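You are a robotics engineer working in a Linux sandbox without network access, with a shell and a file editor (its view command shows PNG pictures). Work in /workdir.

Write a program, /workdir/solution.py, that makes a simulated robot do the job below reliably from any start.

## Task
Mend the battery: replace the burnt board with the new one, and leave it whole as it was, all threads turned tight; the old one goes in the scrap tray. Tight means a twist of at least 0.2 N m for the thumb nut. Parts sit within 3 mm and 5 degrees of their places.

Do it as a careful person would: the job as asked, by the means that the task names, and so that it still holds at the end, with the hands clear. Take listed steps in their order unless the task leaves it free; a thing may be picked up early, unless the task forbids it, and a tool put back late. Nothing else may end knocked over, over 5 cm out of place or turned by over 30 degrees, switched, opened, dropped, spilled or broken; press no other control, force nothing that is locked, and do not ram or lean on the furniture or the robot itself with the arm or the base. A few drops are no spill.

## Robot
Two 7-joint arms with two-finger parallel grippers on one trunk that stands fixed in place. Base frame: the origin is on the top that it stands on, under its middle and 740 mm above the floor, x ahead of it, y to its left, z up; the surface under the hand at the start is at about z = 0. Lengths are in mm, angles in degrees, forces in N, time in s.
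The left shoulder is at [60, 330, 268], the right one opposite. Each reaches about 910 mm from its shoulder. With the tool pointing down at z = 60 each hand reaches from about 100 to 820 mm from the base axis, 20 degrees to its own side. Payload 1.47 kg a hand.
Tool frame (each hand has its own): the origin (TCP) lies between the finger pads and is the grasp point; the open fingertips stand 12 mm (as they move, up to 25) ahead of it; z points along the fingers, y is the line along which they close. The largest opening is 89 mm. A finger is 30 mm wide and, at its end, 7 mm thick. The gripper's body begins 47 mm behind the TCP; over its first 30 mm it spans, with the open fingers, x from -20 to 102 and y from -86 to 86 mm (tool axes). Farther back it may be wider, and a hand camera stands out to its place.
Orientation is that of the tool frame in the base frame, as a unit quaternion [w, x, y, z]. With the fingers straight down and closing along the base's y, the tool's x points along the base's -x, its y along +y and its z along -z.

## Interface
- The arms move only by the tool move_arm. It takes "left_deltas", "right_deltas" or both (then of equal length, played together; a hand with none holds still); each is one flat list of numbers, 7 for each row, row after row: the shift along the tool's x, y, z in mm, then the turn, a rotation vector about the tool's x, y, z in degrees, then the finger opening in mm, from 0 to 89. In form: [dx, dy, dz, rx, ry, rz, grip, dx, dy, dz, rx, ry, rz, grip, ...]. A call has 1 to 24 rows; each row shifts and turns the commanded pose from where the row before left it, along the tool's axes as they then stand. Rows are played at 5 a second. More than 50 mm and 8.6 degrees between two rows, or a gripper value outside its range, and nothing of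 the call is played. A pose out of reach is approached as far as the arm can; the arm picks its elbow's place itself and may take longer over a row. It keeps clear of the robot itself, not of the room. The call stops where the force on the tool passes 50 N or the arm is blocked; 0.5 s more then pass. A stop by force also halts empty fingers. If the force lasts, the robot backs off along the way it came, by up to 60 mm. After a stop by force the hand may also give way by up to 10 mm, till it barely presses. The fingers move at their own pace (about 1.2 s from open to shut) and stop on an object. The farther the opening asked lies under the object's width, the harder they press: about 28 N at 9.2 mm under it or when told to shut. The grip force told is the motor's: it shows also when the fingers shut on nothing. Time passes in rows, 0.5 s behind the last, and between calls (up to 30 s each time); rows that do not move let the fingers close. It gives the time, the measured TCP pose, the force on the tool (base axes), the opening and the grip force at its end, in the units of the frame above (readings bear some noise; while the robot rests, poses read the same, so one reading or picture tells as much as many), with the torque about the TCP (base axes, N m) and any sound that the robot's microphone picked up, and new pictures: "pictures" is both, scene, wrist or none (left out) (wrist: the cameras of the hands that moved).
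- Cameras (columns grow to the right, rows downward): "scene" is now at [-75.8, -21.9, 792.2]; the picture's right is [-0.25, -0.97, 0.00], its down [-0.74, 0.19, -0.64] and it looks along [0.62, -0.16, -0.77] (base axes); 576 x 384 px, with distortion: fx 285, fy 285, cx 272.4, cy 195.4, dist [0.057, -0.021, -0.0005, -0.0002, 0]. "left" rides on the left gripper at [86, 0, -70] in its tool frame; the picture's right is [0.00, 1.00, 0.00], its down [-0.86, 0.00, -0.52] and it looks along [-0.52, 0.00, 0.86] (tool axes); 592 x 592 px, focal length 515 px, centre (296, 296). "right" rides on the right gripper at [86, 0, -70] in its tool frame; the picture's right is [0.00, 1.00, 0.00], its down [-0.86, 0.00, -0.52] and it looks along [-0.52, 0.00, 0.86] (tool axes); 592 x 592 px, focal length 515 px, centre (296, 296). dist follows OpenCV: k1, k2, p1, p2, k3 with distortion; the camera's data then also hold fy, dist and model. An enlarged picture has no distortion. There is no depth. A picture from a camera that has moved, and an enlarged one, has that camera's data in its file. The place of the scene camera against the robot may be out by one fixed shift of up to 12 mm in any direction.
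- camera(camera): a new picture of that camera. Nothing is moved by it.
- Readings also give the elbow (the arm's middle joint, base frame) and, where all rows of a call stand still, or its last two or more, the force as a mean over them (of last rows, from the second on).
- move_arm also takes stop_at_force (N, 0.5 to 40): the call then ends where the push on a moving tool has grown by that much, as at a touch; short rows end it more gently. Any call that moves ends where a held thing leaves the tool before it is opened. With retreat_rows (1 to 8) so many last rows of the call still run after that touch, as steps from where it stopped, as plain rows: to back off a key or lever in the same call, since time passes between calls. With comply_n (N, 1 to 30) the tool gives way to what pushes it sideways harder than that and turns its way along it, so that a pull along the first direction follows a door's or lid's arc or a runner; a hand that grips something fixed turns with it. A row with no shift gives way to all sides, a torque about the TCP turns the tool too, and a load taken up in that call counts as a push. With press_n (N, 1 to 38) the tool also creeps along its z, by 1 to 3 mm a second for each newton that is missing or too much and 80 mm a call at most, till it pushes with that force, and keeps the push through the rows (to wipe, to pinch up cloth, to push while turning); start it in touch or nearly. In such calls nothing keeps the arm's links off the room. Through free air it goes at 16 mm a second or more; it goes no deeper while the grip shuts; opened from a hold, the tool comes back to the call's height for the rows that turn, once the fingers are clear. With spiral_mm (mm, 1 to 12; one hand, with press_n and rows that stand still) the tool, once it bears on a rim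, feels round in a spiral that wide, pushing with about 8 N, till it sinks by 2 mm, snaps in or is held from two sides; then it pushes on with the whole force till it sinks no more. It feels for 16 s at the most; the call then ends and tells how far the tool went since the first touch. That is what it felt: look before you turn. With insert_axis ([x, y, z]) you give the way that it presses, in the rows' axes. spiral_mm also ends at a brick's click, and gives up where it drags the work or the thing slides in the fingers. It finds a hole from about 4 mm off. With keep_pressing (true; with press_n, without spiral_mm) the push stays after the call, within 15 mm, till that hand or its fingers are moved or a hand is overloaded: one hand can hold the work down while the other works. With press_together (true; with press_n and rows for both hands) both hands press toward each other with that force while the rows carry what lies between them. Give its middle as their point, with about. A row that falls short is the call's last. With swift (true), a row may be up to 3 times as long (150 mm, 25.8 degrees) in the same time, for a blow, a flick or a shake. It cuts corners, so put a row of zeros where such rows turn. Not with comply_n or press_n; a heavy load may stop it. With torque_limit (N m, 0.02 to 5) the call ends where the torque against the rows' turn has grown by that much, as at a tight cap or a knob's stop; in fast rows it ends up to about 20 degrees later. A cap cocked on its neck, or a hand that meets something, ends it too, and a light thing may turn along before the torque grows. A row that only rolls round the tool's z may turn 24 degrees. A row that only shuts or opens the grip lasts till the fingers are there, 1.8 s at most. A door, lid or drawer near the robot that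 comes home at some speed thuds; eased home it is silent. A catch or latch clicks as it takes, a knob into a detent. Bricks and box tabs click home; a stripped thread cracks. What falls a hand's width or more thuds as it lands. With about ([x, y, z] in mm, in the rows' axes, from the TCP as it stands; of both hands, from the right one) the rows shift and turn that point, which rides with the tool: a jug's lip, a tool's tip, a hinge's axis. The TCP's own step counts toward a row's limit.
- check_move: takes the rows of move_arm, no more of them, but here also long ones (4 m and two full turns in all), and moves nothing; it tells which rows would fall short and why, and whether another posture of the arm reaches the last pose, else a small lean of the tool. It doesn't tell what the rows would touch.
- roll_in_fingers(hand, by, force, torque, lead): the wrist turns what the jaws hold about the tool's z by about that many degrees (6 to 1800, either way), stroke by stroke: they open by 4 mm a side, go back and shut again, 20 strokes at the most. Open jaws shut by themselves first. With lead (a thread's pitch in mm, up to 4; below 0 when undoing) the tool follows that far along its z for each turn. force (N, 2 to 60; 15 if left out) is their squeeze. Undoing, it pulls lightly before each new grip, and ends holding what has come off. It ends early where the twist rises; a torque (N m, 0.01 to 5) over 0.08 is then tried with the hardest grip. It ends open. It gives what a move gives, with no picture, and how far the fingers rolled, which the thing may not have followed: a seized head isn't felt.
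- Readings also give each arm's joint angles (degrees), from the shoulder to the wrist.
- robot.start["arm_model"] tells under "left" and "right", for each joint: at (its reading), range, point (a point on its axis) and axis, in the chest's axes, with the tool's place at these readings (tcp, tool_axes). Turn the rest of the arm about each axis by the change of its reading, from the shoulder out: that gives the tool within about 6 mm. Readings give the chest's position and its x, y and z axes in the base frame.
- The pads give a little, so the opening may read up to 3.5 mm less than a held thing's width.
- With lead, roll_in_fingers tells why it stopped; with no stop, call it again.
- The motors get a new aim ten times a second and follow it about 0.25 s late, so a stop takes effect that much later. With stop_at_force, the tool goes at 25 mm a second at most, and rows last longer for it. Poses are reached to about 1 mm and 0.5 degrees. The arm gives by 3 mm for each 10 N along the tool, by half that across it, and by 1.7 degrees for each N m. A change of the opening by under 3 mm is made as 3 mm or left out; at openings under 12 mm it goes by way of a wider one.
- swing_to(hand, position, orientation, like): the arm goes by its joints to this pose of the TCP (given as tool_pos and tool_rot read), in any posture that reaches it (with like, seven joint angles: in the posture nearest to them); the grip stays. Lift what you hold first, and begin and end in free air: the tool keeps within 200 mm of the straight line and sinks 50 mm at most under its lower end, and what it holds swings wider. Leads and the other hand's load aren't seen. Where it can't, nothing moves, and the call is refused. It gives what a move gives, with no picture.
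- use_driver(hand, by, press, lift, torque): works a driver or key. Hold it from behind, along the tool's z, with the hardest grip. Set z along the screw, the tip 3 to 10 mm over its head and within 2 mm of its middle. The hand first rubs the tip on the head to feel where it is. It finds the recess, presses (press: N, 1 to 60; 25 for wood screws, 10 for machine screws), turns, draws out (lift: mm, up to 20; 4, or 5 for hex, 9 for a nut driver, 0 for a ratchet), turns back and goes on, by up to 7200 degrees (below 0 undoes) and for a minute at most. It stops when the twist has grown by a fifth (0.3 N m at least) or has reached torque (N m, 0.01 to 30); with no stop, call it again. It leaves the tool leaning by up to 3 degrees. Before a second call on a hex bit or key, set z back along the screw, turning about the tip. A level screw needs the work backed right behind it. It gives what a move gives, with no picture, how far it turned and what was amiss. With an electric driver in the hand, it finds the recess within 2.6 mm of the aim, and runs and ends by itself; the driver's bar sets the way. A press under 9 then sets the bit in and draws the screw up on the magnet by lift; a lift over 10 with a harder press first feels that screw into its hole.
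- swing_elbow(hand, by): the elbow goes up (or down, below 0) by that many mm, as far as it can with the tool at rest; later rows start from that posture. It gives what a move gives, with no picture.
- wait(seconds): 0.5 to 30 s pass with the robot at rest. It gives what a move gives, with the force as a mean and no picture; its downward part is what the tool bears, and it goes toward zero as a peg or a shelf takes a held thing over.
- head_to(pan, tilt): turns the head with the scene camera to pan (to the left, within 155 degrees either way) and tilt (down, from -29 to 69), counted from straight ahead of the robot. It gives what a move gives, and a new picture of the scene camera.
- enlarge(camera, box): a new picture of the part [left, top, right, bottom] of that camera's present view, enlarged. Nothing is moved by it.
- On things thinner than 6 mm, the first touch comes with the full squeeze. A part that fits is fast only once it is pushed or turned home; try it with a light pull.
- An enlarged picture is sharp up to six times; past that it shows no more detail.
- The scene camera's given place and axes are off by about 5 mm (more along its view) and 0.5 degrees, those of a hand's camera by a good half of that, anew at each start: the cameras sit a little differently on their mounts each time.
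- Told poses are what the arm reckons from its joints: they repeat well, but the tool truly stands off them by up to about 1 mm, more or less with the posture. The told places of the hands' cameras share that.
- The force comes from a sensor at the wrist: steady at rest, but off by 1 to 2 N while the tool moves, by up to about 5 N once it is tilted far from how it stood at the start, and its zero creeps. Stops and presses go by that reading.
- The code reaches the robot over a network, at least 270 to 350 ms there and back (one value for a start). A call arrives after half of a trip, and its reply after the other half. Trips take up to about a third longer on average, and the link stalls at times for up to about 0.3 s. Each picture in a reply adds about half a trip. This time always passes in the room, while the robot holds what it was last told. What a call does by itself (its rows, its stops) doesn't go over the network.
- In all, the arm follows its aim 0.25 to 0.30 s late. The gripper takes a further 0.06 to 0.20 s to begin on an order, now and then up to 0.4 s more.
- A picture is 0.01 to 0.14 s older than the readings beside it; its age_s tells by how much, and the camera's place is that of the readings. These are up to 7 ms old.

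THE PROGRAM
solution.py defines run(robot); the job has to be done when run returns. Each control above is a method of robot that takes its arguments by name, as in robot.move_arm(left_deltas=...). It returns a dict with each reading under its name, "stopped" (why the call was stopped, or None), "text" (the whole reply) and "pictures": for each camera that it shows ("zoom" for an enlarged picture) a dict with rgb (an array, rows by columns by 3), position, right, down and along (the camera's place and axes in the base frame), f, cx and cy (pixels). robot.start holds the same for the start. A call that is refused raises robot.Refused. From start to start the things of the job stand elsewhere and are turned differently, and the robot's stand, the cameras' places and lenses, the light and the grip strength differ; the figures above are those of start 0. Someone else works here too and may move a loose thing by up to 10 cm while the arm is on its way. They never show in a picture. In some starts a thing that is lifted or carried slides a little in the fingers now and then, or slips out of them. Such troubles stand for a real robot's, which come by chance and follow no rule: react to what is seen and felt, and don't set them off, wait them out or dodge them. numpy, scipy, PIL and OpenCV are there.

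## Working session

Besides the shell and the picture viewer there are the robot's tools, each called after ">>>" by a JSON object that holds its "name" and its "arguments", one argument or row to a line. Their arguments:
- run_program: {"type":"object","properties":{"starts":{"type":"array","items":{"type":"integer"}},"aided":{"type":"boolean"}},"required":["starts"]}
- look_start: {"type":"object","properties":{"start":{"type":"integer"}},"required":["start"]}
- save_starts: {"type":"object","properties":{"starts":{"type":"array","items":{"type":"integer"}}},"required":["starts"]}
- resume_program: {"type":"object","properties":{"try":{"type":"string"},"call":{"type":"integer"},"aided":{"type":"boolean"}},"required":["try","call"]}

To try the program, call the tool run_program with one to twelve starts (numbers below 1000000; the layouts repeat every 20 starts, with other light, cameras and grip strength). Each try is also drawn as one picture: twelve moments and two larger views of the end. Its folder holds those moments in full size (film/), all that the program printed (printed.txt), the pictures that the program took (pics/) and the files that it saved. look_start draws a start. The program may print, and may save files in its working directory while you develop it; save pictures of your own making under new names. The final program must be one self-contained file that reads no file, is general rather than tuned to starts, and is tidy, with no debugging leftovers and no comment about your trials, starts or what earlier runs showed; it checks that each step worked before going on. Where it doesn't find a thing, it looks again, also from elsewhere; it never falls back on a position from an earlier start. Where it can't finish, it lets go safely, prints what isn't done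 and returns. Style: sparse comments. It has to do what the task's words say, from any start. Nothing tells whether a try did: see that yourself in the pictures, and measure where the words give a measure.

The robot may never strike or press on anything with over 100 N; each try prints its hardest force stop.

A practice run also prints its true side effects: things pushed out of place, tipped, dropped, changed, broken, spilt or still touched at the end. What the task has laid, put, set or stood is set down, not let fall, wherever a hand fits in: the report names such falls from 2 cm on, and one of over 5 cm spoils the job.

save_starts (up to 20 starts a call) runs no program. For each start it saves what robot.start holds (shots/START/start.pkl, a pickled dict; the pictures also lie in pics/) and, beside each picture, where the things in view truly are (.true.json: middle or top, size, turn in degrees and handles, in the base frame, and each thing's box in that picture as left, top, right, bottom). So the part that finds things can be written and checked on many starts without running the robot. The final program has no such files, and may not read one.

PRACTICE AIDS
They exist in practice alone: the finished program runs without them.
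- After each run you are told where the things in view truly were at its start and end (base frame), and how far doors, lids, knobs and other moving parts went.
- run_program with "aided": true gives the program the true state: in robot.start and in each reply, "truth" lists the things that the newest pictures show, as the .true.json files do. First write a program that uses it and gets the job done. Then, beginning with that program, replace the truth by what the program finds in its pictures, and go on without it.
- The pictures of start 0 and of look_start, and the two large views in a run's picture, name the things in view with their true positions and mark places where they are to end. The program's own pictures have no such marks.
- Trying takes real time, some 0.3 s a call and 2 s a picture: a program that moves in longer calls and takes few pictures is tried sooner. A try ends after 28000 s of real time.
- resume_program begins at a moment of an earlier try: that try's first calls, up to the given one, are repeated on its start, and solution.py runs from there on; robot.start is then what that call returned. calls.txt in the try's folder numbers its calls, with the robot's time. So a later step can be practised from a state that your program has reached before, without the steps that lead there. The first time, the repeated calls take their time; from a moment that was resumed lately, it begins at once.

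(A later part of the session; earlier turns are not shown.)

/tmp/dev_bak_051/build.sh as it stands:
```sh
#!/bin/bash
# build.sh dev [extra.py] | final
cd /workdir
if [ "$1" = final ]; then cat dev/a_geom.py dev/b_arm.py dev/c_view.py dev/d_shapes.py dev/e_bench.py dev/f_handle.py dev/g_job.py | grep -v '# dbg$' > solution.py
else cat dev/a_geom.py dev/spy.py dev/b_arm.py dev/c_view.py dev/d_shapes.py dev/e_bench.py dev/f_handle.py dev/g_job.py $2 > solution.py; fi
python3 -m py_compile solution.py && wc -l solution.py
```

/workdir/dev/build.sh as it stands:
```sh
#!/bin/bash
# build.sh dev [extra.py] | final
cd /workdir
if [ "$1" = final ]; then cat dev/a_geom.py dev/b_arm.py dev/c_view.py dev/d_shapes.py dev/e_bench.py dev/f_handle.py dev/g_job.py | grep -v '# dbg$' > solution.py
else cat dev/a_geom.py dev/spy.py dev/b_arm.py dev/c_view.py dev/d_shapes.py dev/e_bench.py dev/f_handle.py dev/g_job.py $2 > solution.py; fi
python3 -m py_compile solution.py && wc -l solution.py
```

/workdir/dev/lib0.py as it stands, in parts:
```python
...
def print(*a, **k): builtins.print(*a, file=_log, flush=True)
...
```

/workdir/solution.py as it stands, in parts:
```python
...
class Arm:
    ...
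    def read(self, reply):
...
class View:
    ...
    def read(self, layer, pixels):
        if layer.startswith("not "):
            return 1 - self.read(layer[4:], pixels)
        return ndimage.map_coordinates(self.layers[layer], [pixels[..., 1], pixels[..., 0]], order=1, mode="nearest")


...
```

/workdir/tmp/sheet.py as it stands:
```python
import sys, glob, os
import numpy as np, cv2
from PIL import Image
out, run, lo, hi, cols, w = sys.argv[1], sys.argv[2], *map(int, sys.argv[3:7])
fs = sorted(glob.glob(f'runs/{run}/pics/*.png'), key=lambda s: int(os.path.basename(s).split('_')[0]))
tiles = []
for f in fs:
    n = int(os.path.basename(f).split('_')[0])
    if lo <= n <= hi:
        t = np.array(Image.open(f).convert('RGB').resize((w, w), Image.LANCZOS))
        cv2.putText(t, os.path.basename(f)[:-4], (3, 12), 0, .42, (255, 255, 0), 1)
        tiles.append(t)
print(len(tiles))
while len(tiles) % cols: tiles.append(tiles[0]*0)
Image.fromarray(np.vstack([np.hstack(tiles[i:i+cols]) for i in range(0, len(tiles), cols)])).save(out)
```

View /workdir/tmp/bay068.png

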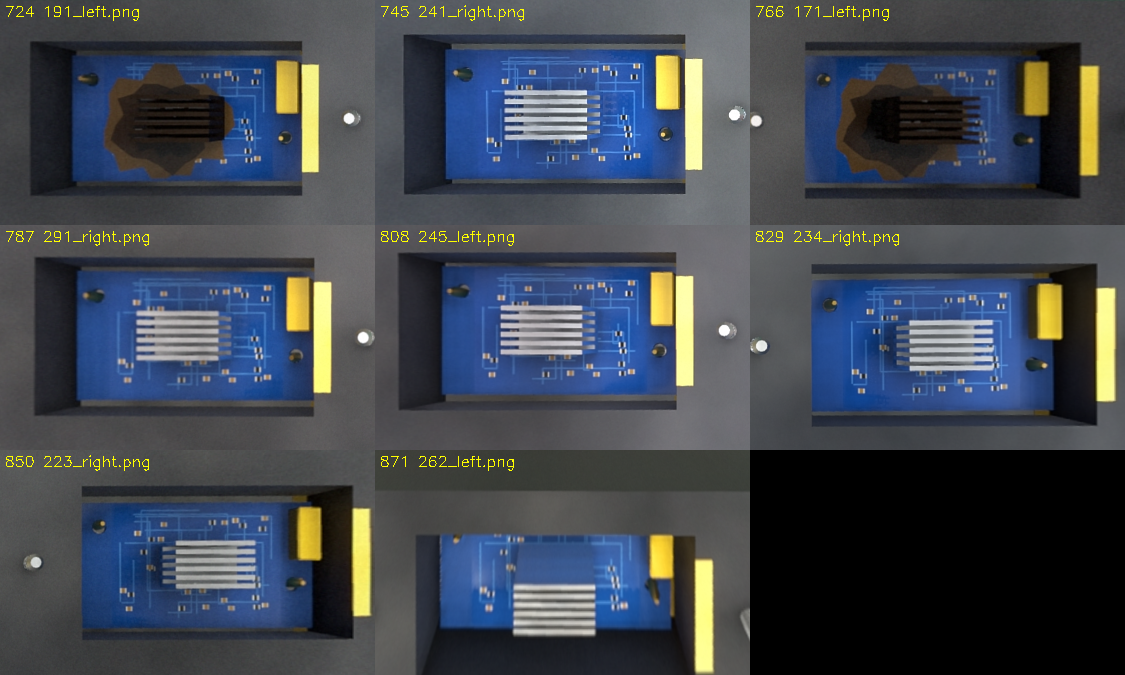

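View /workdir/tmp/s3.png

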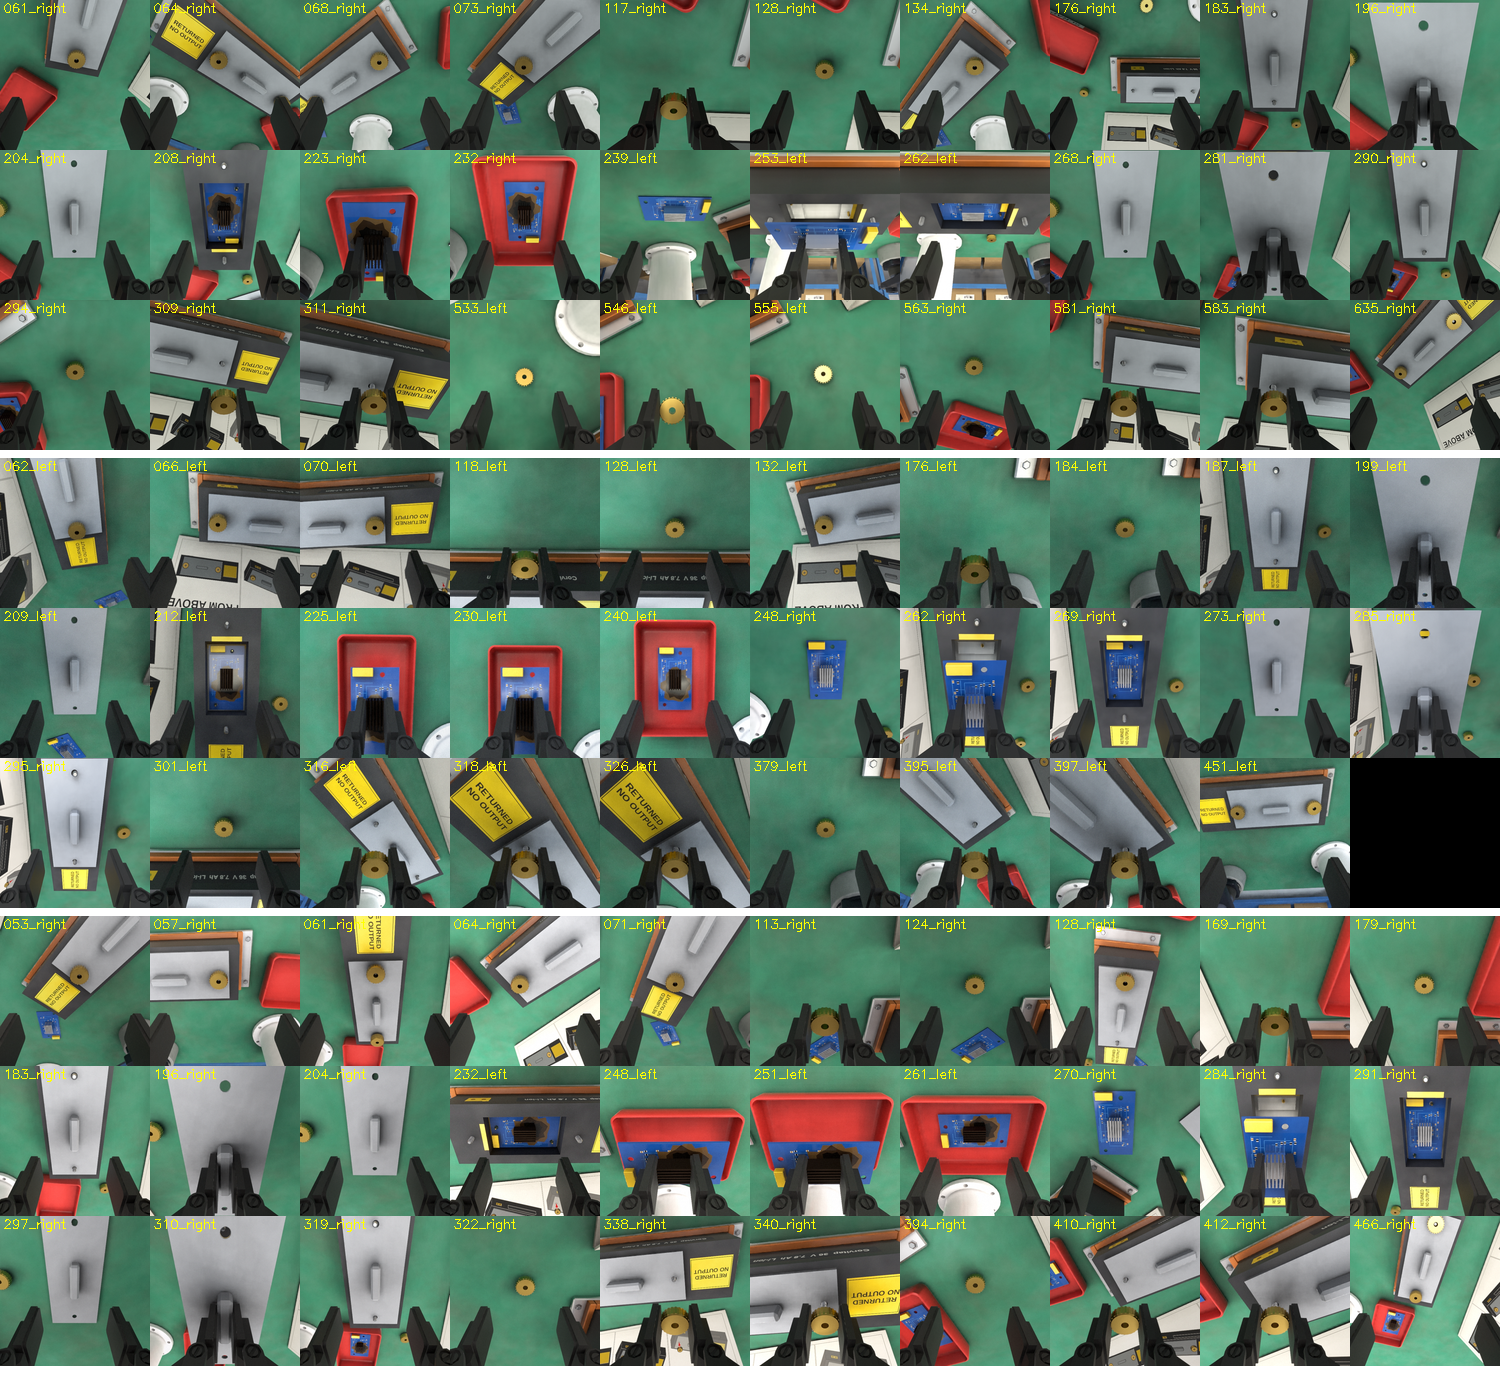

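```bash
cd /workdir && for r in 068_start724 068_start766 068_start745 068_start808 068_start829 068_start850 067_start712 067_start733 067_start754 067_start796 067_start859 067_start880 067_start901 067_start922 067_start943; do python3 tmp/sheet.py tmp/t_${r#*start}.png $r 45 900 15 110 >/dev/null; done
python3 - <<'EOF'
from PIL import Image
import numpy as np, cv2
for k, group in enumerate([(724,766,745,808,829),(850,712,733,754,796),(859,880,901,922,943)]):
    parts=[]
    for n in group:
        bar=np.full((16,1650,3),255,'u1'); cv2.putText(bar,str(n),(2,13),0,.5,(0,0,0),1)
        parts+=[bar,np.array(Image.open(f'/workdir/tmp/t_{n}.png'))]
    Image.fromarray(np.vstack(parts)).save(f'/workdir/tmp/g{k}.png')
EOF
ls runs/068_start724/pics/*.png runs/068_start766/pics/*.png | xargs -n1 basename | tr '\n' ' '; sed -n 168,178p runs/068_start871/calls.txt
```

```text
000_left.png 000_right.png 000_scene.png 001_scene.png 008_left.png 012_left.png 015_left.png 019_left.png 023_left.png 031_right.png 034_right.png 038_right.png 042_right.png 046_right.png 052_right.png 098_right.png 108_right.png 113_right.png 150_right.png 157_right.png 161_right.png 173_right.png 182_right.png 191_left.png 206_left.png 214_left.png 229_left.png 242_left.png 251_left.png 259_right.png 272_right.png 280_right.png 283_right.png 300_right.png 302_right.png 357_right.png 372_right.png 375_right.png 427_right.png 000_left.png 000_right.png 000_scene.png 001_scene.png 003_scene.png 007_left.png 010_left.png 014_left.png 018_left.png 021_left.png 028_left.png 075_left.png 084_left.png 090_left.png 132_left.png 142_left.png 145_left.png 158_left.png 168_left.png 171_left.png 187_left.png 192_left.png 202_left.png 206_left.png 217_left.png 226_left.png 229_left.png 242_left.png 245_left.png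 248_left.png 261_left.png 271_left.png 274_left.png 290_left.png 292_left.png 347_left.png 361_left.png 363_left.png 417_left.png 168 366.9 s move_arm
169 368.7 s check_move
170 372.2 s move_arm
171 373.4 s move_arm
172 374.1 s check_move
173 375.4 s move_arm
174 376.8 s move_arm
175 378.1 s move_arm
176 379.5 s move_arm
177 382.2 s move_arm
178 383.8 s move_arm
```

View /workdir/tmp/g0.png

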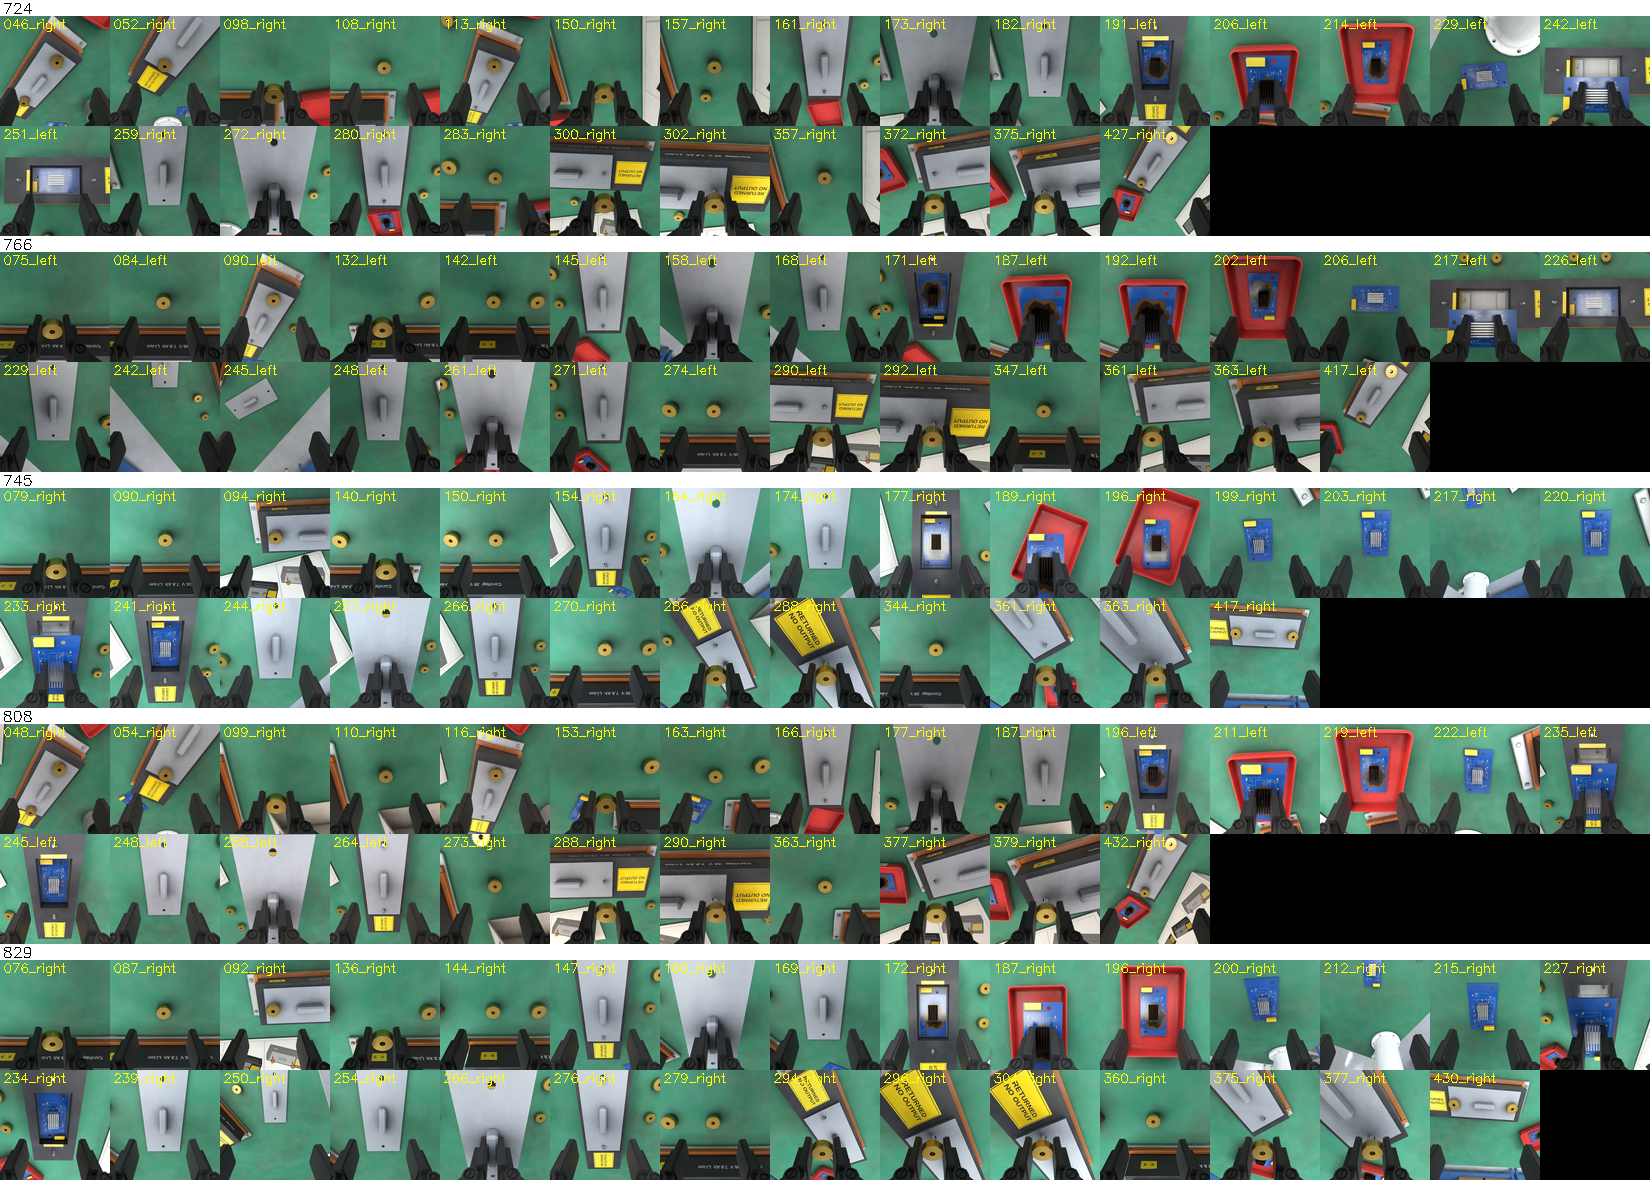

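View /workdir/tmp/g1.png

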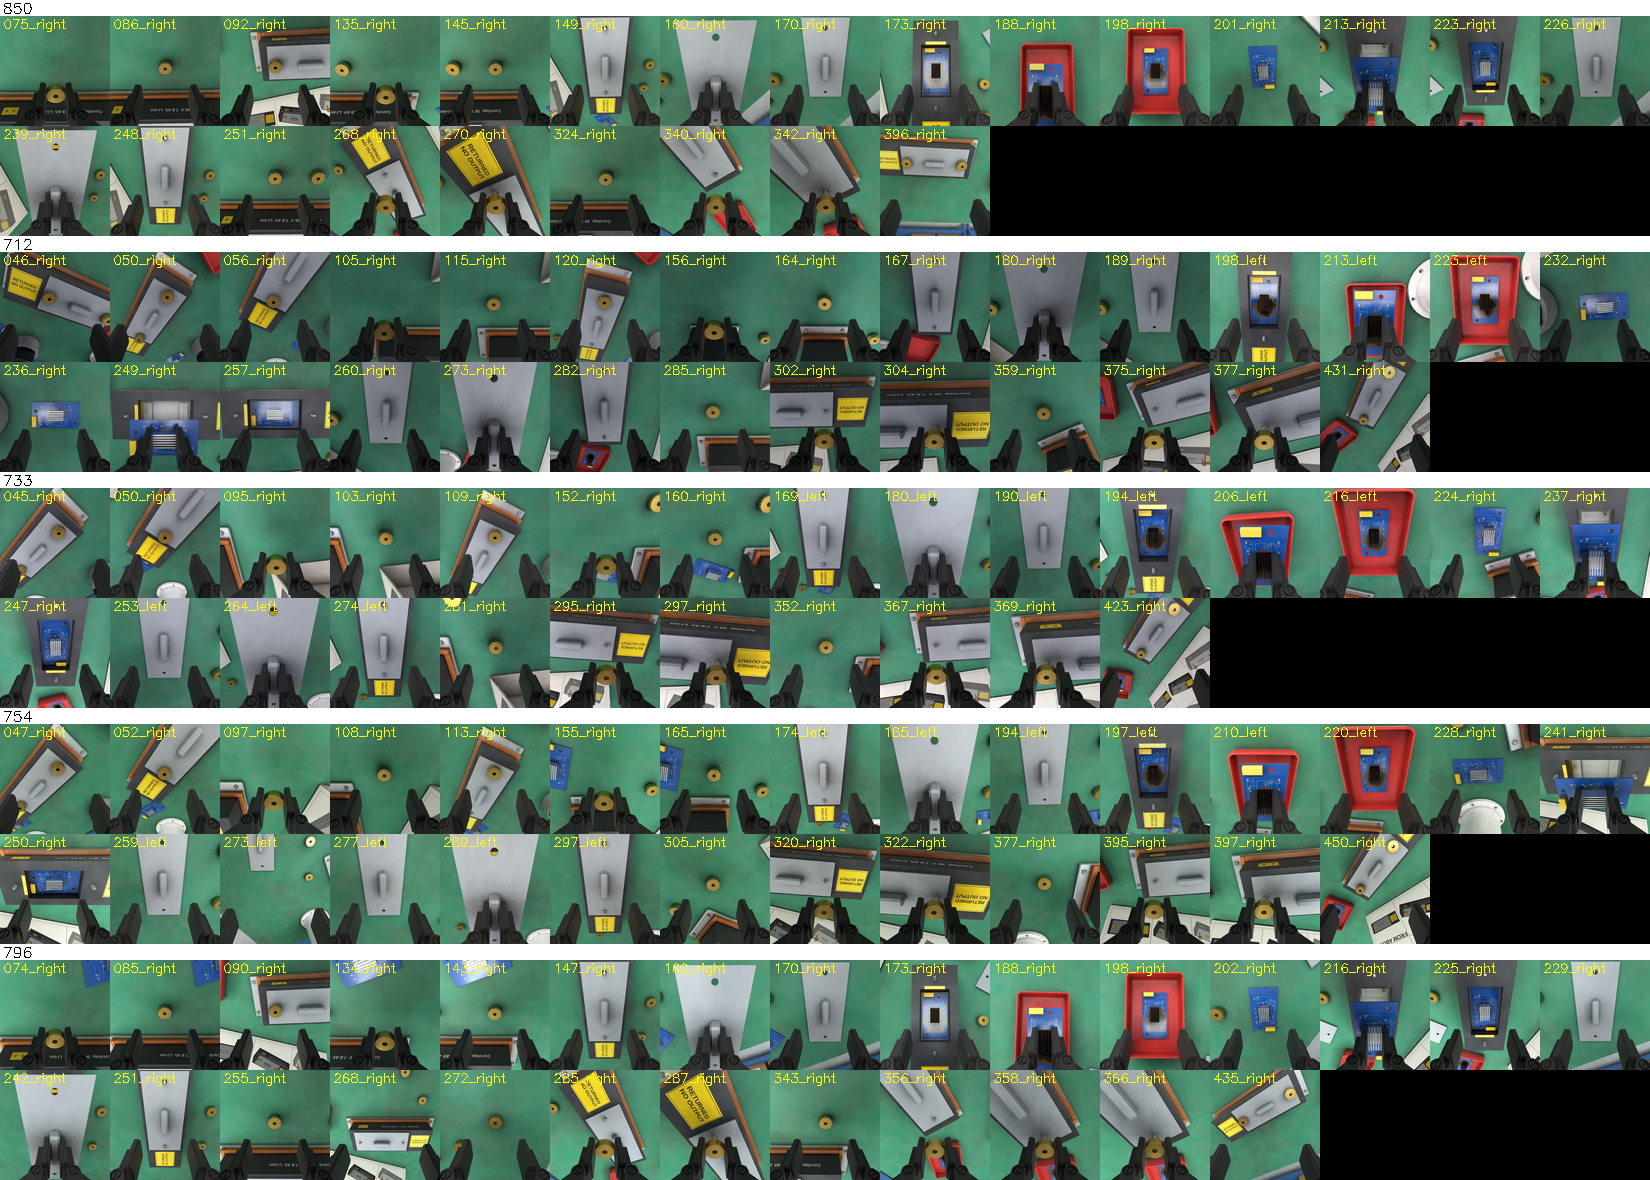

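View /workdir/tmp/g2.png

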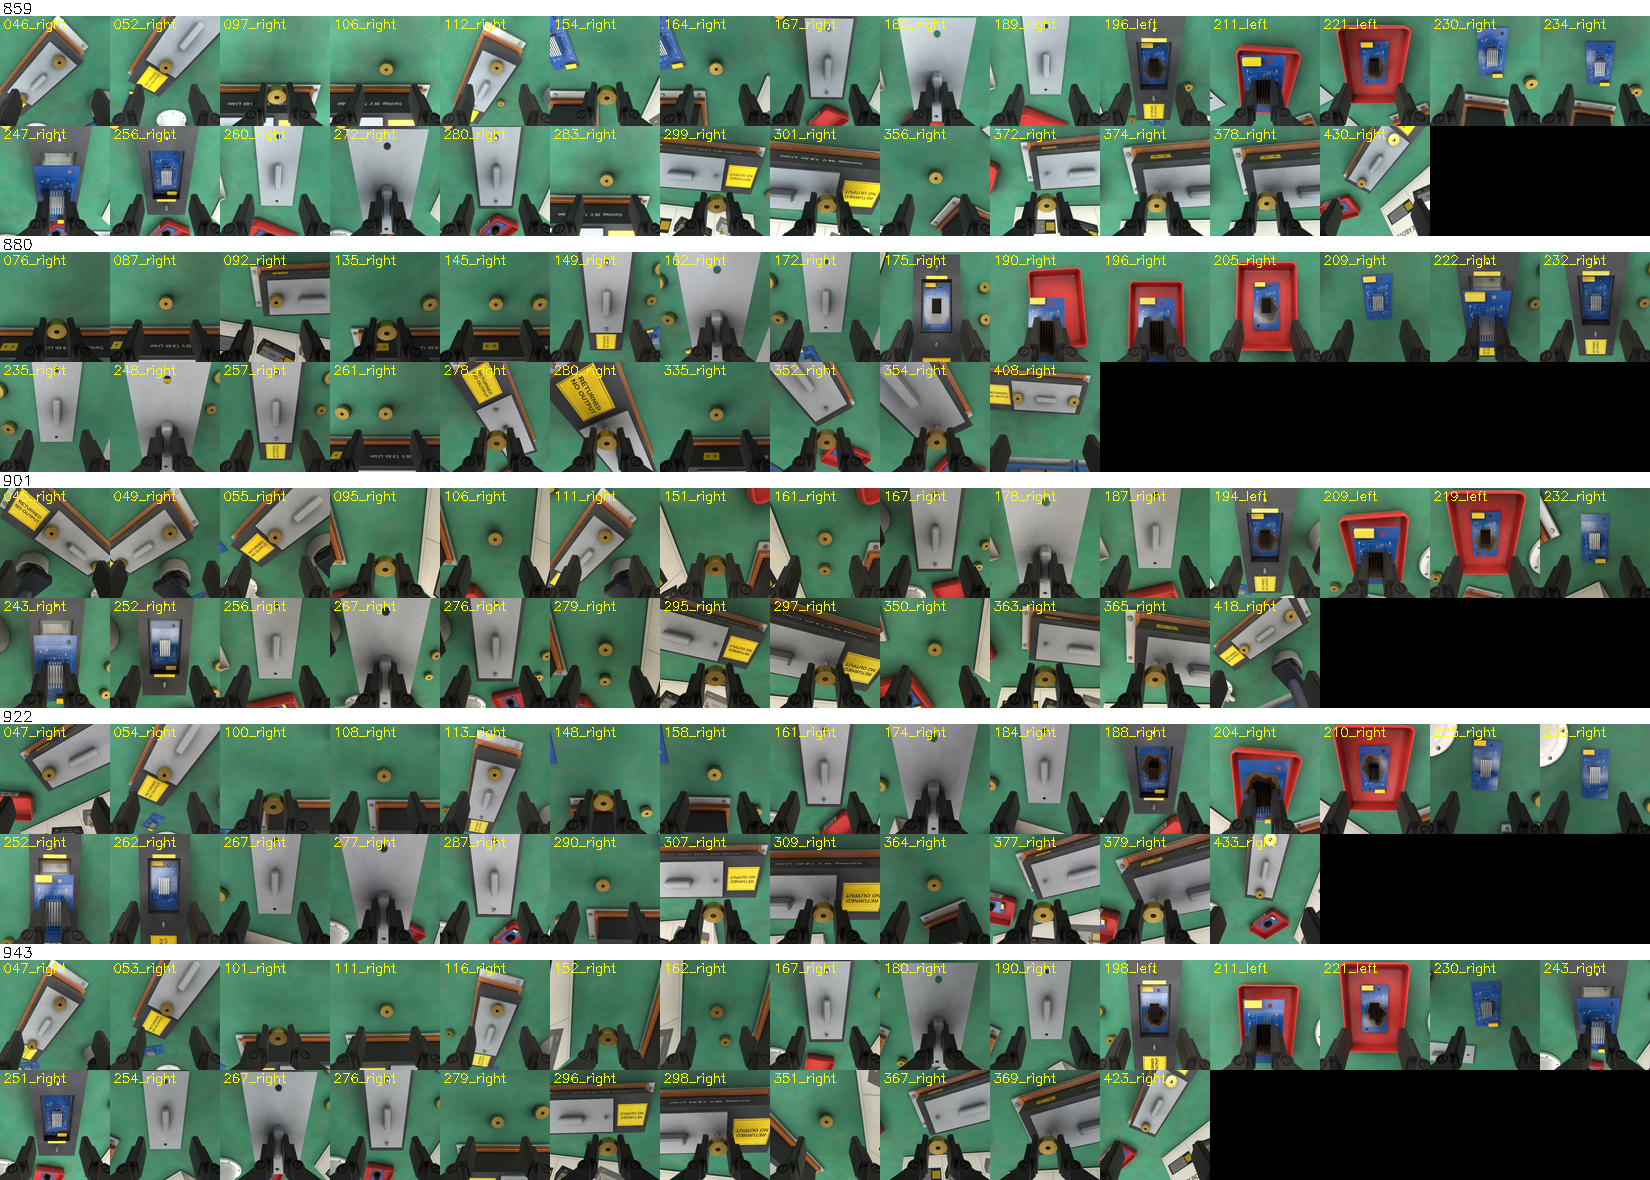

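```bash
cd /workdir && grep -n "def take" -A42 solution.py | head -75; python3 - <<'EOF'
def show(run, a, b):
    L=[l.split() for l in open(f'/workdir/runs/{run}/calls.txt')]
    print(run, a, b, ' '.join(f"{l[0]}:{l[3][0]}{float(l[1])-float(p[1]):.1f}" for p,l in zip(L,L[1:]) if a<=int(l[0])<=b))
import glob,os
for run in ['068_start745']:
    print(open(f'/workdir/runs/{run}/calls.txt').read()[:100])
EOF
```

```text
1314:    def take(self, thing, goals):
1315-        for _ in range(TRIES):
1316-            way = self.approach(thing, goals)
1317-            arm, grip, expected, lie = way.arm, way.grip, thing.pose, thing.lie
1318-            view = arm.look()
1319-            for twin in self.bench.nuts:  # one that lies this close may have been knocked by the other
1320-                if thing in self.bench.nuts and twin is not thing and apart(twin.pose, expected)[0] < 58:
1321-                    self.sight(twin, view)
1322-            seen = self.sight(thing, view)
1323-            shift, turn = apart(expected, thing.pose)
1324-            course = seen and thing.lie is lie and self.course(thing, way)
1325-            if not course or not arm.can_follow(course):
1326-                thing.failures.append(expected @ grip.pose)
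1327-            elif shift < 15 and turn < 8:
1328-                break
1329-            if not seen:
1330-                raise Missing(thing)
1331-        else:
1332-            raise Missing(thing)
1333-        T = thing.pose @ grip.pose
1334-        arm.opening = grip.opening
1335-        arm.settle(backed(T, 36))
1336-        T = backed(arm.aim, -36)
1337-        blocked = arm.feel(T, 4, 8)
1338-        if not blocked:
1339-            arm.fingers(max(0, grip.width - 12))
1340-        if blocked or abs(arm.gap - grip.width) > 2.5:
1341-            arm.fingers(grip.opening)
1342-            arm.follow([backed(arm.aim, HOVER)])
1343-            thing.failures.append(T)
1344-            raise Missing(thing)
1345-        arm.held, arm.grip = thing, grip
1346-        if arm.feel(raised(T, 20), 4, 12):
1347-            arm.feel(T)
1348-            self.let_go(arm)
1349-            thing.failures.append(T)
1350-            raise Missing(thing)
1351-        arm.follow([raised(T, LIFT)])
1352-        arm.grip = grip.release
1353-        return way
1354-
1355-    def let_go(self, arm):
1356-        arm.held = None
1 1.4 s head_to
2 4.4 s swing_to
3 5.8 s head_to
4 9.9 s swing_elbow
5 10.3 s check_move
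6 13.2 s mo
```

```bash
cd /workdir && python3 - <<'EOF'
import glob, os
# picture numbers count the pictures' own replies too; list the calls round each search view
cases = {'068_start745':(203,217),'068_start766':(229,242),'068_start829':(200,212),'068_start829 ':(239,250),'067_start754':(259,273),'067_start796':(255,268),'067_start838':(234,249),'067_start775':(180,185),'068_start871':(134,176),'068_start850':(201,213)}
for run,(a,b) in cases.items():
    run=run.strip()
    L=[l.split() for l in open(f'runs/{run}/calls.txt')]
    pics=sorted(int(os.path.basename(f).split('_')[0]) for f in glob.glob(f'runs/{run}/pics/*.png'))
    pics=[p for p in pics if p>0]
    ia,ib=pics.index(a),pics.index(b)
    ca,cb=a-ia,b-ib
    print(run, len(L), pics[-1], len(pics), '|', ' '.join(f"{l[0]}{l[3][0]}{float(l[1])-float(p[1]):.1f}" for p,l in zip(L,L[1:]) if ca-3<=int(l[0])<=cb+3))
EOF
```

```text
068_start745 370 417 35 | 180m2.1 181m1.1 182c1.5 183m2.4 184m1.2 185c0.8 186m1.3 187m1.4 188m1.4 189m1.3 190m3.0 191m1.8 192m1.8 193m1.4 194c0.4 195m3.4 196m1.1 197m1.7 198m1.3 199m5.5
068_start766 370 417 36 | 203m2.1 204m1.1 205c1.1 206m4.3 207m1.0 208c0.9 209m4.7 210m1.1 211c0.7 212m1.4 213m1.3 214m1.3 215m1.3 216m2.9 217m1.6 218m1.9 219m1.3 220c0.4 221m3.2
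068_start829 382 430 37 | 178m1.2 179c0.7 180m1.3 181m1.4 182m2.7 183m1.7 184m2.0 185m1.3 186c0.4 187m5.7 188m1.7 189m1.1 190m1.8 191m1.4 192m5.1 193m1.6 194m1.6 195m1.7
068_start829 382 430 37 | 212c0.8 213m2.4 214m1.2 215c0.8 216m1.3 217m1.4 218m1.3 219m1.3 220m2.8 221m1.8 222m2.0 223m1.4 224c0.4 225m3.3 226m1.2 227m1.8 228m1.3
067_start754 400 450 38 | 230m2.1 231m1.0 232s2.1 233c0.3 234m2.3 235m1.1 236c0.7 237m1.3 238m1.2 239m1.3 240m1.3 241m2.6 242m1.7 243m1.9 244m1.4 245c0.3 246m3.9 247m1.1 248m1.6 249m1.4
067_start796 387 435 35 | 227m2.2 228m1.1 229c1.6 230m4.0 231m1.1 232c1.5 233m1.3 234m1.3 235m2.8 236m1.8 237m1.9 238m1.3 239c0.4 240m5.6 241c0.4 242c0.4 243m1.1 244m1.1 245m2.0
067_start838 634 688 49 | 203m1.4 204m1.5 205m1.5 206m1.2 207s1.7 208c0.3 209m2.1 210m1.1 211c1.2 212m3.5 213c0.4 214c0.4 215c0.4 216c0.4 217c0.4 218c0.4 219c0.5 220c0.4 221c0.4 222c0.4 223c1.7
067_start775 454 505 38 | 159m1.2 160m1.4 161m1.3 162m2.6 163m1.5 164m1.9 165m1.2 166c0.5 167m3.0 168m1.0 169c0.7
068_start871 583 635 43 | 112m1.2 113m1.1 114m1.1 115m1.2 116m1.1 117m1.1 118m1.2 119m1.2 120m1.2 121m1.1 122m1.2 123m1.2 124m6.9 125m7.0 126m7.1 127m6.9 128m7.1 129m7.2 130m7.2 131m1.4 132m6.7 133m7.4 134m1.7 135m1.4 136s1.9 137c0.4 138m2.4 139m1.5 140c0.4 141m2.2 142m1.1 143c1.4 144c0.4 145c0.5 146c0.3 147m3.9 148m1.2 149c0.7 150m1.3 151m1.3 152m1.3 153m1.3 154m2.7 155m1.5 156m2.0 157m1.3 158c0.4 159m3.6
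068_start850 350 396 32 | 179m1.3 180m1.3 181m1.2 182m5.4 183m1.5 184m1.4 185m1.7 186m1.1 187c0.7 188m5.5 189m1.1 190c0.7 191m1.8 192m1.3 193m1.3 194m1.3 195m2.6 196m1.9
```

```bash
cd /workdir && cmp solution.py tmp/final_v4.py && dev/build.sh dev && cat dev/odd.sh
```

```text
1850 solution.py
#!/bin/bash
# odd.sh run-prefix... : only the unusual lines
for r in "$@"; do for d in /workdir/runs/$r*; do echo "=== $(basename $d) $(tail -1 $d/calls.txt)"; /workdir/dev/brief.sh $(basename $d)/ 2>/dev/null | awk '
/ check [LR] /{c++; next}
/ way /{next}
/ seen /{ for(i=1;i<=NF;i++) if ($i ~ /^[01]\.[0-9][0-9]$/) { if ($i < 0.8 || $NF != 0) print; break }; next}
/ pack \(/{ if ($NF < 0.7 && $NF > 0) print; next}
/ in hand /{ n=split($0,a,"]"); split(a[3],b," "); if (b[1] < 0.8 || b[2] > 1) print; next}
/ put .*height/{ if ($NF > 1.5 || $NF < -1.5) print; next}
/ nut \[/{ if ($NF > 79 || $0 !~ /\[0\. 0\. 0\.\]/) print; next}
/ spot /{ for(i=1;i<=NF;i++) if ($i ~ /^-?[01]\.[0-9][0-9]$/) { if ($i < 0.65) print; break }; next}
/ == | back | twists| loose | strokes 10| seated| calibrated/{next}
{print} END{print "failed checks:", c+0}' | cut -c1-200; done; done
```

>>> {"name": "run_program", "arguments": {
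  "starts": [745,754,766,775,796,829,838,871],
  "aided": true
}}

```text
start 745: the program ran to its end; ended at 789 s after 372 calls; force stops 0; side effects: none; picture: runs/069_start745/film.png
truly, at the start (base frame, mm): new board middle [282.0, -103.0, 8.0], turned 54.0 degrees; service hatch middle [570.0, -40.0, 79.0], turned 0.0 degrees; thumb nut middle [500.0, -40.0, 79.0], turned 0.0 degrees; thumb nut middle [640.0, -40.0, 79.0], turned 0.0 degrees; scrap top [875.0, -126.0, 4.0], turned -29.0 degrees; leaflet middle [679.0, 201.0, 133.0], turned 17.0 degrees; scooter pack middle [540.0, -40.0, 44.0], turned 0.0 degrees
truly, at the end (base frame, mm): service hatch middle [570.0, -39.0, 78.0], turned 0.0 degrees; thumb nut middle [500.0, -39.0, 79.0], turned 15.0 degrees; thumb nut middle [640.0, -39.0, 79.0], turned 26.0 degrees; burnt board middle [862.0, -118.0, 12.0], turned -9.0 degrees; scrap top [875.0, -126.0, 4.0], turned -29.0 degrees; scooter pack middle [540.0, -39.0, 44.0], turned 0.0 degrees; leaflet middle [679.0, 201.0, 133.0], turned 17.0 degrees; scrap tray middle [875.0, -126.0, 15.0], turned -29.0 degrees
The new board is in, the pack is closed with both nuts tight, and the burnt board is in the tray.

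start 754: the program ran to its end; ended at 865 s after 435 calls; force stops 0; side effects: none; picture: runs/069_start754/film.png
truly, at the start (base frame, mm): new board middle [186.0, 286.0, 8.0], turned 72.0 degrees; service hatch middle [260.0, 30.0, 79.0], turned -90.0 degrees; thumb nut middle [260.0, 100.0, 79.0], turned -90.0 degrees; thumb nut middle [260.0, -40.0, 79.0], turned -90.0 degrees; scrap top [250.0, -250.0, 4.0], turned -82.0 degrees; leaflet middle [515.0, -17.0, 133.0], turned -105.0 degrees; scooter pack middle [260.0, 60.0, 44.0], turned -90.0 degrees; scrap tray middle [250.0, -250.0, 15.0], turned -82.0 degrees
truly, at the end (base frame, mm): service hatch middle [260.0, 30.0, 78.0], turned -90.0 degrees; thumb nut middle [259.0, 99.0, 79.0], turned 16.0 degrees; thumb nut middle [259.0, -41.0, 79.0], turned -34.0 degrees; burnt board middle [250.0, -250.0, 12.0], turned -82.0 degrees; scrap top [250.0, -250.0, 4.0], turned -82.0 degrees; scooter pack middle [259.0, 59.0, 44.0], turned -90.0 degrees; leaflet middle [515.0, -17.0, 133.0], turned -105.0 degrees; scrap tray middle [250.0, -250.0, 15.0], turned -82.0 degrees
The new board is in, the pack is closed with both nuts tight, and the burnt board is in the tray.

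start 766: the program ran to its end; ended at 716 s after 347 calls; force stops 0; side effects: none; picture: runs/069_start766/film.png
truly, at the start (base frame, mm): new board middle [835.0, 110.0, 8.0], turned 108.0 degrees; service hatch middle [530.0, 40.0, 79.0], turned 180.0 degrees; thumb nut middle [600.0, 40.0, 79.0], turned 180.0 degrees; thumb nut middle [460.0, 40.0, 79.0], turned 180.0 degrees; scrap top [250.0, 99.0, 4.0], turned -146.0 degrees; scrap tray middle [250.0, 99.0, 15.0], turned -146.0 degrees; leaflet middle [604.0, -224.0, 133.0], turned -160.0 degrees; scooter pack middle [560.0, 40.0, 44.0], turned 180.0 degrees
truly, at the end (base frame, mm): service hatch middle [531.0, 40.0, 78.0], turned 180.0 degrees; thumb nut middle [600.0, 39.0, 79.0], turned -168.0 degrees; thumb nut middle [460.0, 39.0, 79.0], turned -130.0 degrees; burnt board middle [245.0, 94.0, 12.0], turned 34.0 degrees; scrap top [250.0, 99.0, 4.0], turned -146.0 degrees; scooter pack middle [560.0, 39.0, 44.0], turned 180.0 degrees; leaflet middle [604.0, -224.0, 133.0], turned -160.0 degrees; scrap tray middle [250.0, 99.0, 15.0], turned -146.0 degrees
The new board is in, the pack is closed with both nuts tight, and the burnt board is in the tray.

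start 775: the program ran to its end; ended at 817 s after 427 calls; force stops 0; side effects: none; picture: runs/069_start775/film.png
truly, at the start (base frame, mm): new board middle [157.0, 210.0, 8.0], turned -151.0 degrees; service hatch middle [260.0, -70.0, 79.0], turned -90.0 degrees; thumb nut middle [260.0, 0.0, 79.0], turned -90.0 degrees; thumb nut middle [260.0, -140.0, 79.0], turned -90.0 degrees; scrap top [260.0, -329.0, 4.0], turned -99.0 degrees; scooter pack middle [260.0, -40.0, 44.0], turned -90.0 degrees; leaflet middle [544.0, -130.0, 133.0], turned -84.0 degrees; scrap tray middle [260.0, -329.0, 15.0], turned -99.0 degrees
truly, at the end (base frame, mm): service hatch middle [260.0, -70.0, 78.0], turned -90.0 degrees; thumb nut middle [260.0, -1.0, 79.0], turned -88.0 degrees; thumb nut middle [260.0, -141.0, 79.0], turned 14.0 degrees; burnt board middle [260.0, -330.0, 12.0], turned -99.0 degrees; scrap top [260.0, -329.0, 4.0], turned -99.0 degrees; scooter pack middle [260.0, -41.0, 44.0], turned -90.0 degrees; leaflet middle [544.0, -130.0, 133.0], turned -84.0 degrees; scrap tray middle [260.0, -329.0, 15.0], turned -99.0 degrees
The new board is in, the pack is closed with both nuts tight, and the burnt board is in the tray.

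start 796: the program ran to its end; ended at 753 s after 350 calls; force stops 0; side effects: none; picture: runs/069_start796/film.png
truly, at the start (base frame, mm): new board middle [467.0, -246.0, 8.0], turned -161.0 degrees; service hatch middle [570.0, -40.0, 79.0], turned 0.0 degrees; thumb nut middle [500.0, -40.0, 79.0], turned 0.0 degrees; thumb nut middle [640.0, -40.0, 79.0], turned 0.0 degrees; scrap top [832.0, -117.0, 4.0], turned -21.0 degrees; leaflet middle [682.0, 213.0, 133.0], turned -21.0 degrees; scooter pack middle [540.0, -40.0, 44.0], turned 0.0 degrees
truly, at the end (base frame, mm): service hatch middle [570.0, -39.0, 78.0], turned 0.0 degrees; thumb nut middle [500.0, -39.0, 79.0], turned 25.0 degrees; thumb nut middle [640.0, -39.0, 79.0], turned 24.0 degrees; burnt board middle [832.0, -116.0, 12.0], turned -21.0 degrees; scrap top [832.0, -117.0, 4.0], turned -21.0 degrees; scooter pack middle [540.0, -39.0, 44.0], turned 0.0 degrees; leaflet middle [682.0, 213.0, 133.0], turned -21.0 degrees; scrap tray middle [832.0, -117.0, 15.0], turned -21.0 degrees
The new board is in, the pack is closed with both nuts tight, and the burnt board is in the tray.

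start 829: the program ran to its end; ended at 782 s after 369 calls; force stops 0; side effects: none; picture: runs/069_start829/film.png
truly, at the start (base frame, mm): new board middle [242.0, -164.0, 8.0], turned -152.0 degrees; service hatch middle [570.0, -40.0, 79.0], turned 0.0 degrees; thumb nut middle [500.0, -40.0, 79.0], turned 0.0 degrees; thumb nut middle [640.0, -40.0, 79.0], turned 0.0 degrees; scrap top [806.0, -163.0, 4.0], turned 32.0 degrees; scooter pack middle [540.0, -40.0, 44.0], turned 0.0 degrees
truly, at the end (base frame, mm): service hatch middle [570.0, -40.0, 78.0], turned 0.0 degrees; thumb nut middle [499.0, -40.0, 79.0], turned 17.0 degrees; thumb nut middle [639.0, -40.0, 79.0], turned 23.0 degrees; burnt board middle [806.0, -163.0, 12.0], turned 32.0 degrees; scrap top [806.0, -163.0, 4.0], turned 32.0 degrees; scooter pack middle [539.0, -40.0, 44.0], turned 0.0 degrees; leaflet middle [742.0, 205.0, 133.0], turned 1.0 degrees; scrap tray middle [806.0, -163.0, 15.0], turned 32.0 degrees
The new board is in, the pack is closed with both nuts tight, and the burnt board is in the tray.

start 838: the program ran to its end; ended at 860 s after 435 calls; force stops 0; side effects: none; picture: runs/069_start838/film.png
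truly, at the start (base frame, mm): service hatch middle [260.0, 130.0, 79.0], turned -90.0 degrees; thumb nut middle [260.0, 200.0, 79.0], turned -90.0 degrees; thumb nut middle [260.0, 60.0, 79.0], turned -90.0 degrees; scrap top [152.0, -72.0, 4.0], turned -86.0 degrees; leaflet middle [506.0, 106.0, 133.0], turned -91.0 degrees; scooter pack middle [260.0, 160.0, 44.0], turned -90.0 degrees; scrap tray middle [152.0, -72.0, 15.0], turned -86.0 degrees
truly, at the end (base frame, mm): service hatch middle [260.0, 129.0, 78.0], turned -90.0 degrees; thumb nut middle [260.0, 200.0, 79.0], turned -14.0 degrees; thumb nut middle [260.0, 60.0, 79.0], turned -86.0 degrees; burnt board middle [152.0, -65.0, 12.0], turned -86.0 degrees; scrap top [152.0, -72.0, 4.0], turned -86.0 degrees; scooter pack middle [260.0, 160.0, 44.0], turned -90.0 degrees; leaflet middle [506.0, 106.0, 133.0], turned -91.0 degrees; scrap tray middle [152.0, -72.0, 15.0], turned -86.0 degrees
The new board is in, the pack is closed with both nuts tight, and the burnt board is in the tray.

start 871: the program ran to its end; ended at 1160 s after 597 calls; force stops 0; side effects: none; picture: runs/069_start871/film.png
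truly, at the start (base frame, mm): service hatch middle [260.0, 230.0, 79.0], turned -90.0 degrees; thumb nut middle [260.0, 300.0, 79.0], turned -90.0 degrees; thumb nut middle [260.0, 160.0, 79.0], turned -90.0 degrees; scrap top [164.0, -11.0, 4.0], turned -116.0 degrees; leaflet middle [512.0, 282.0, 133.0], turned -92.0 degrees; scooter pack middle [260.0, 260.0, 44.0], turned -90.0 degrees; scrap tray middle [164.0, -11.0, 15.0], turned -116.0 degrees
truly, at the end (base frame, mm): service hatch middle [260.0, 230.0, 78.0], turned -90.0 degrees; thumb nut middle [260.0, 300.0, 79.0], turned 109.0 degrees; thumb nut middle [260.0, 160.0, 79.0], turned -168.0 degrees; burnt board middle [164.0, -11.0, 12.0], turned 64.0 degrees; scrap top [164.0, -11.0, 4.0], turned -116.0 degrees; scooter pack middle [260.0, 260.0, 44.0], turned -90.0 degrees; leaflet middle [512.0, 282.0, 133.0], turned -92.0 degrees; scrap tray middle [164.0, -11.0, 15.0], turned -116.0 degrees
The new board is in, the pack is closed with both nuts tight, and the burnt board is in the tray.
```

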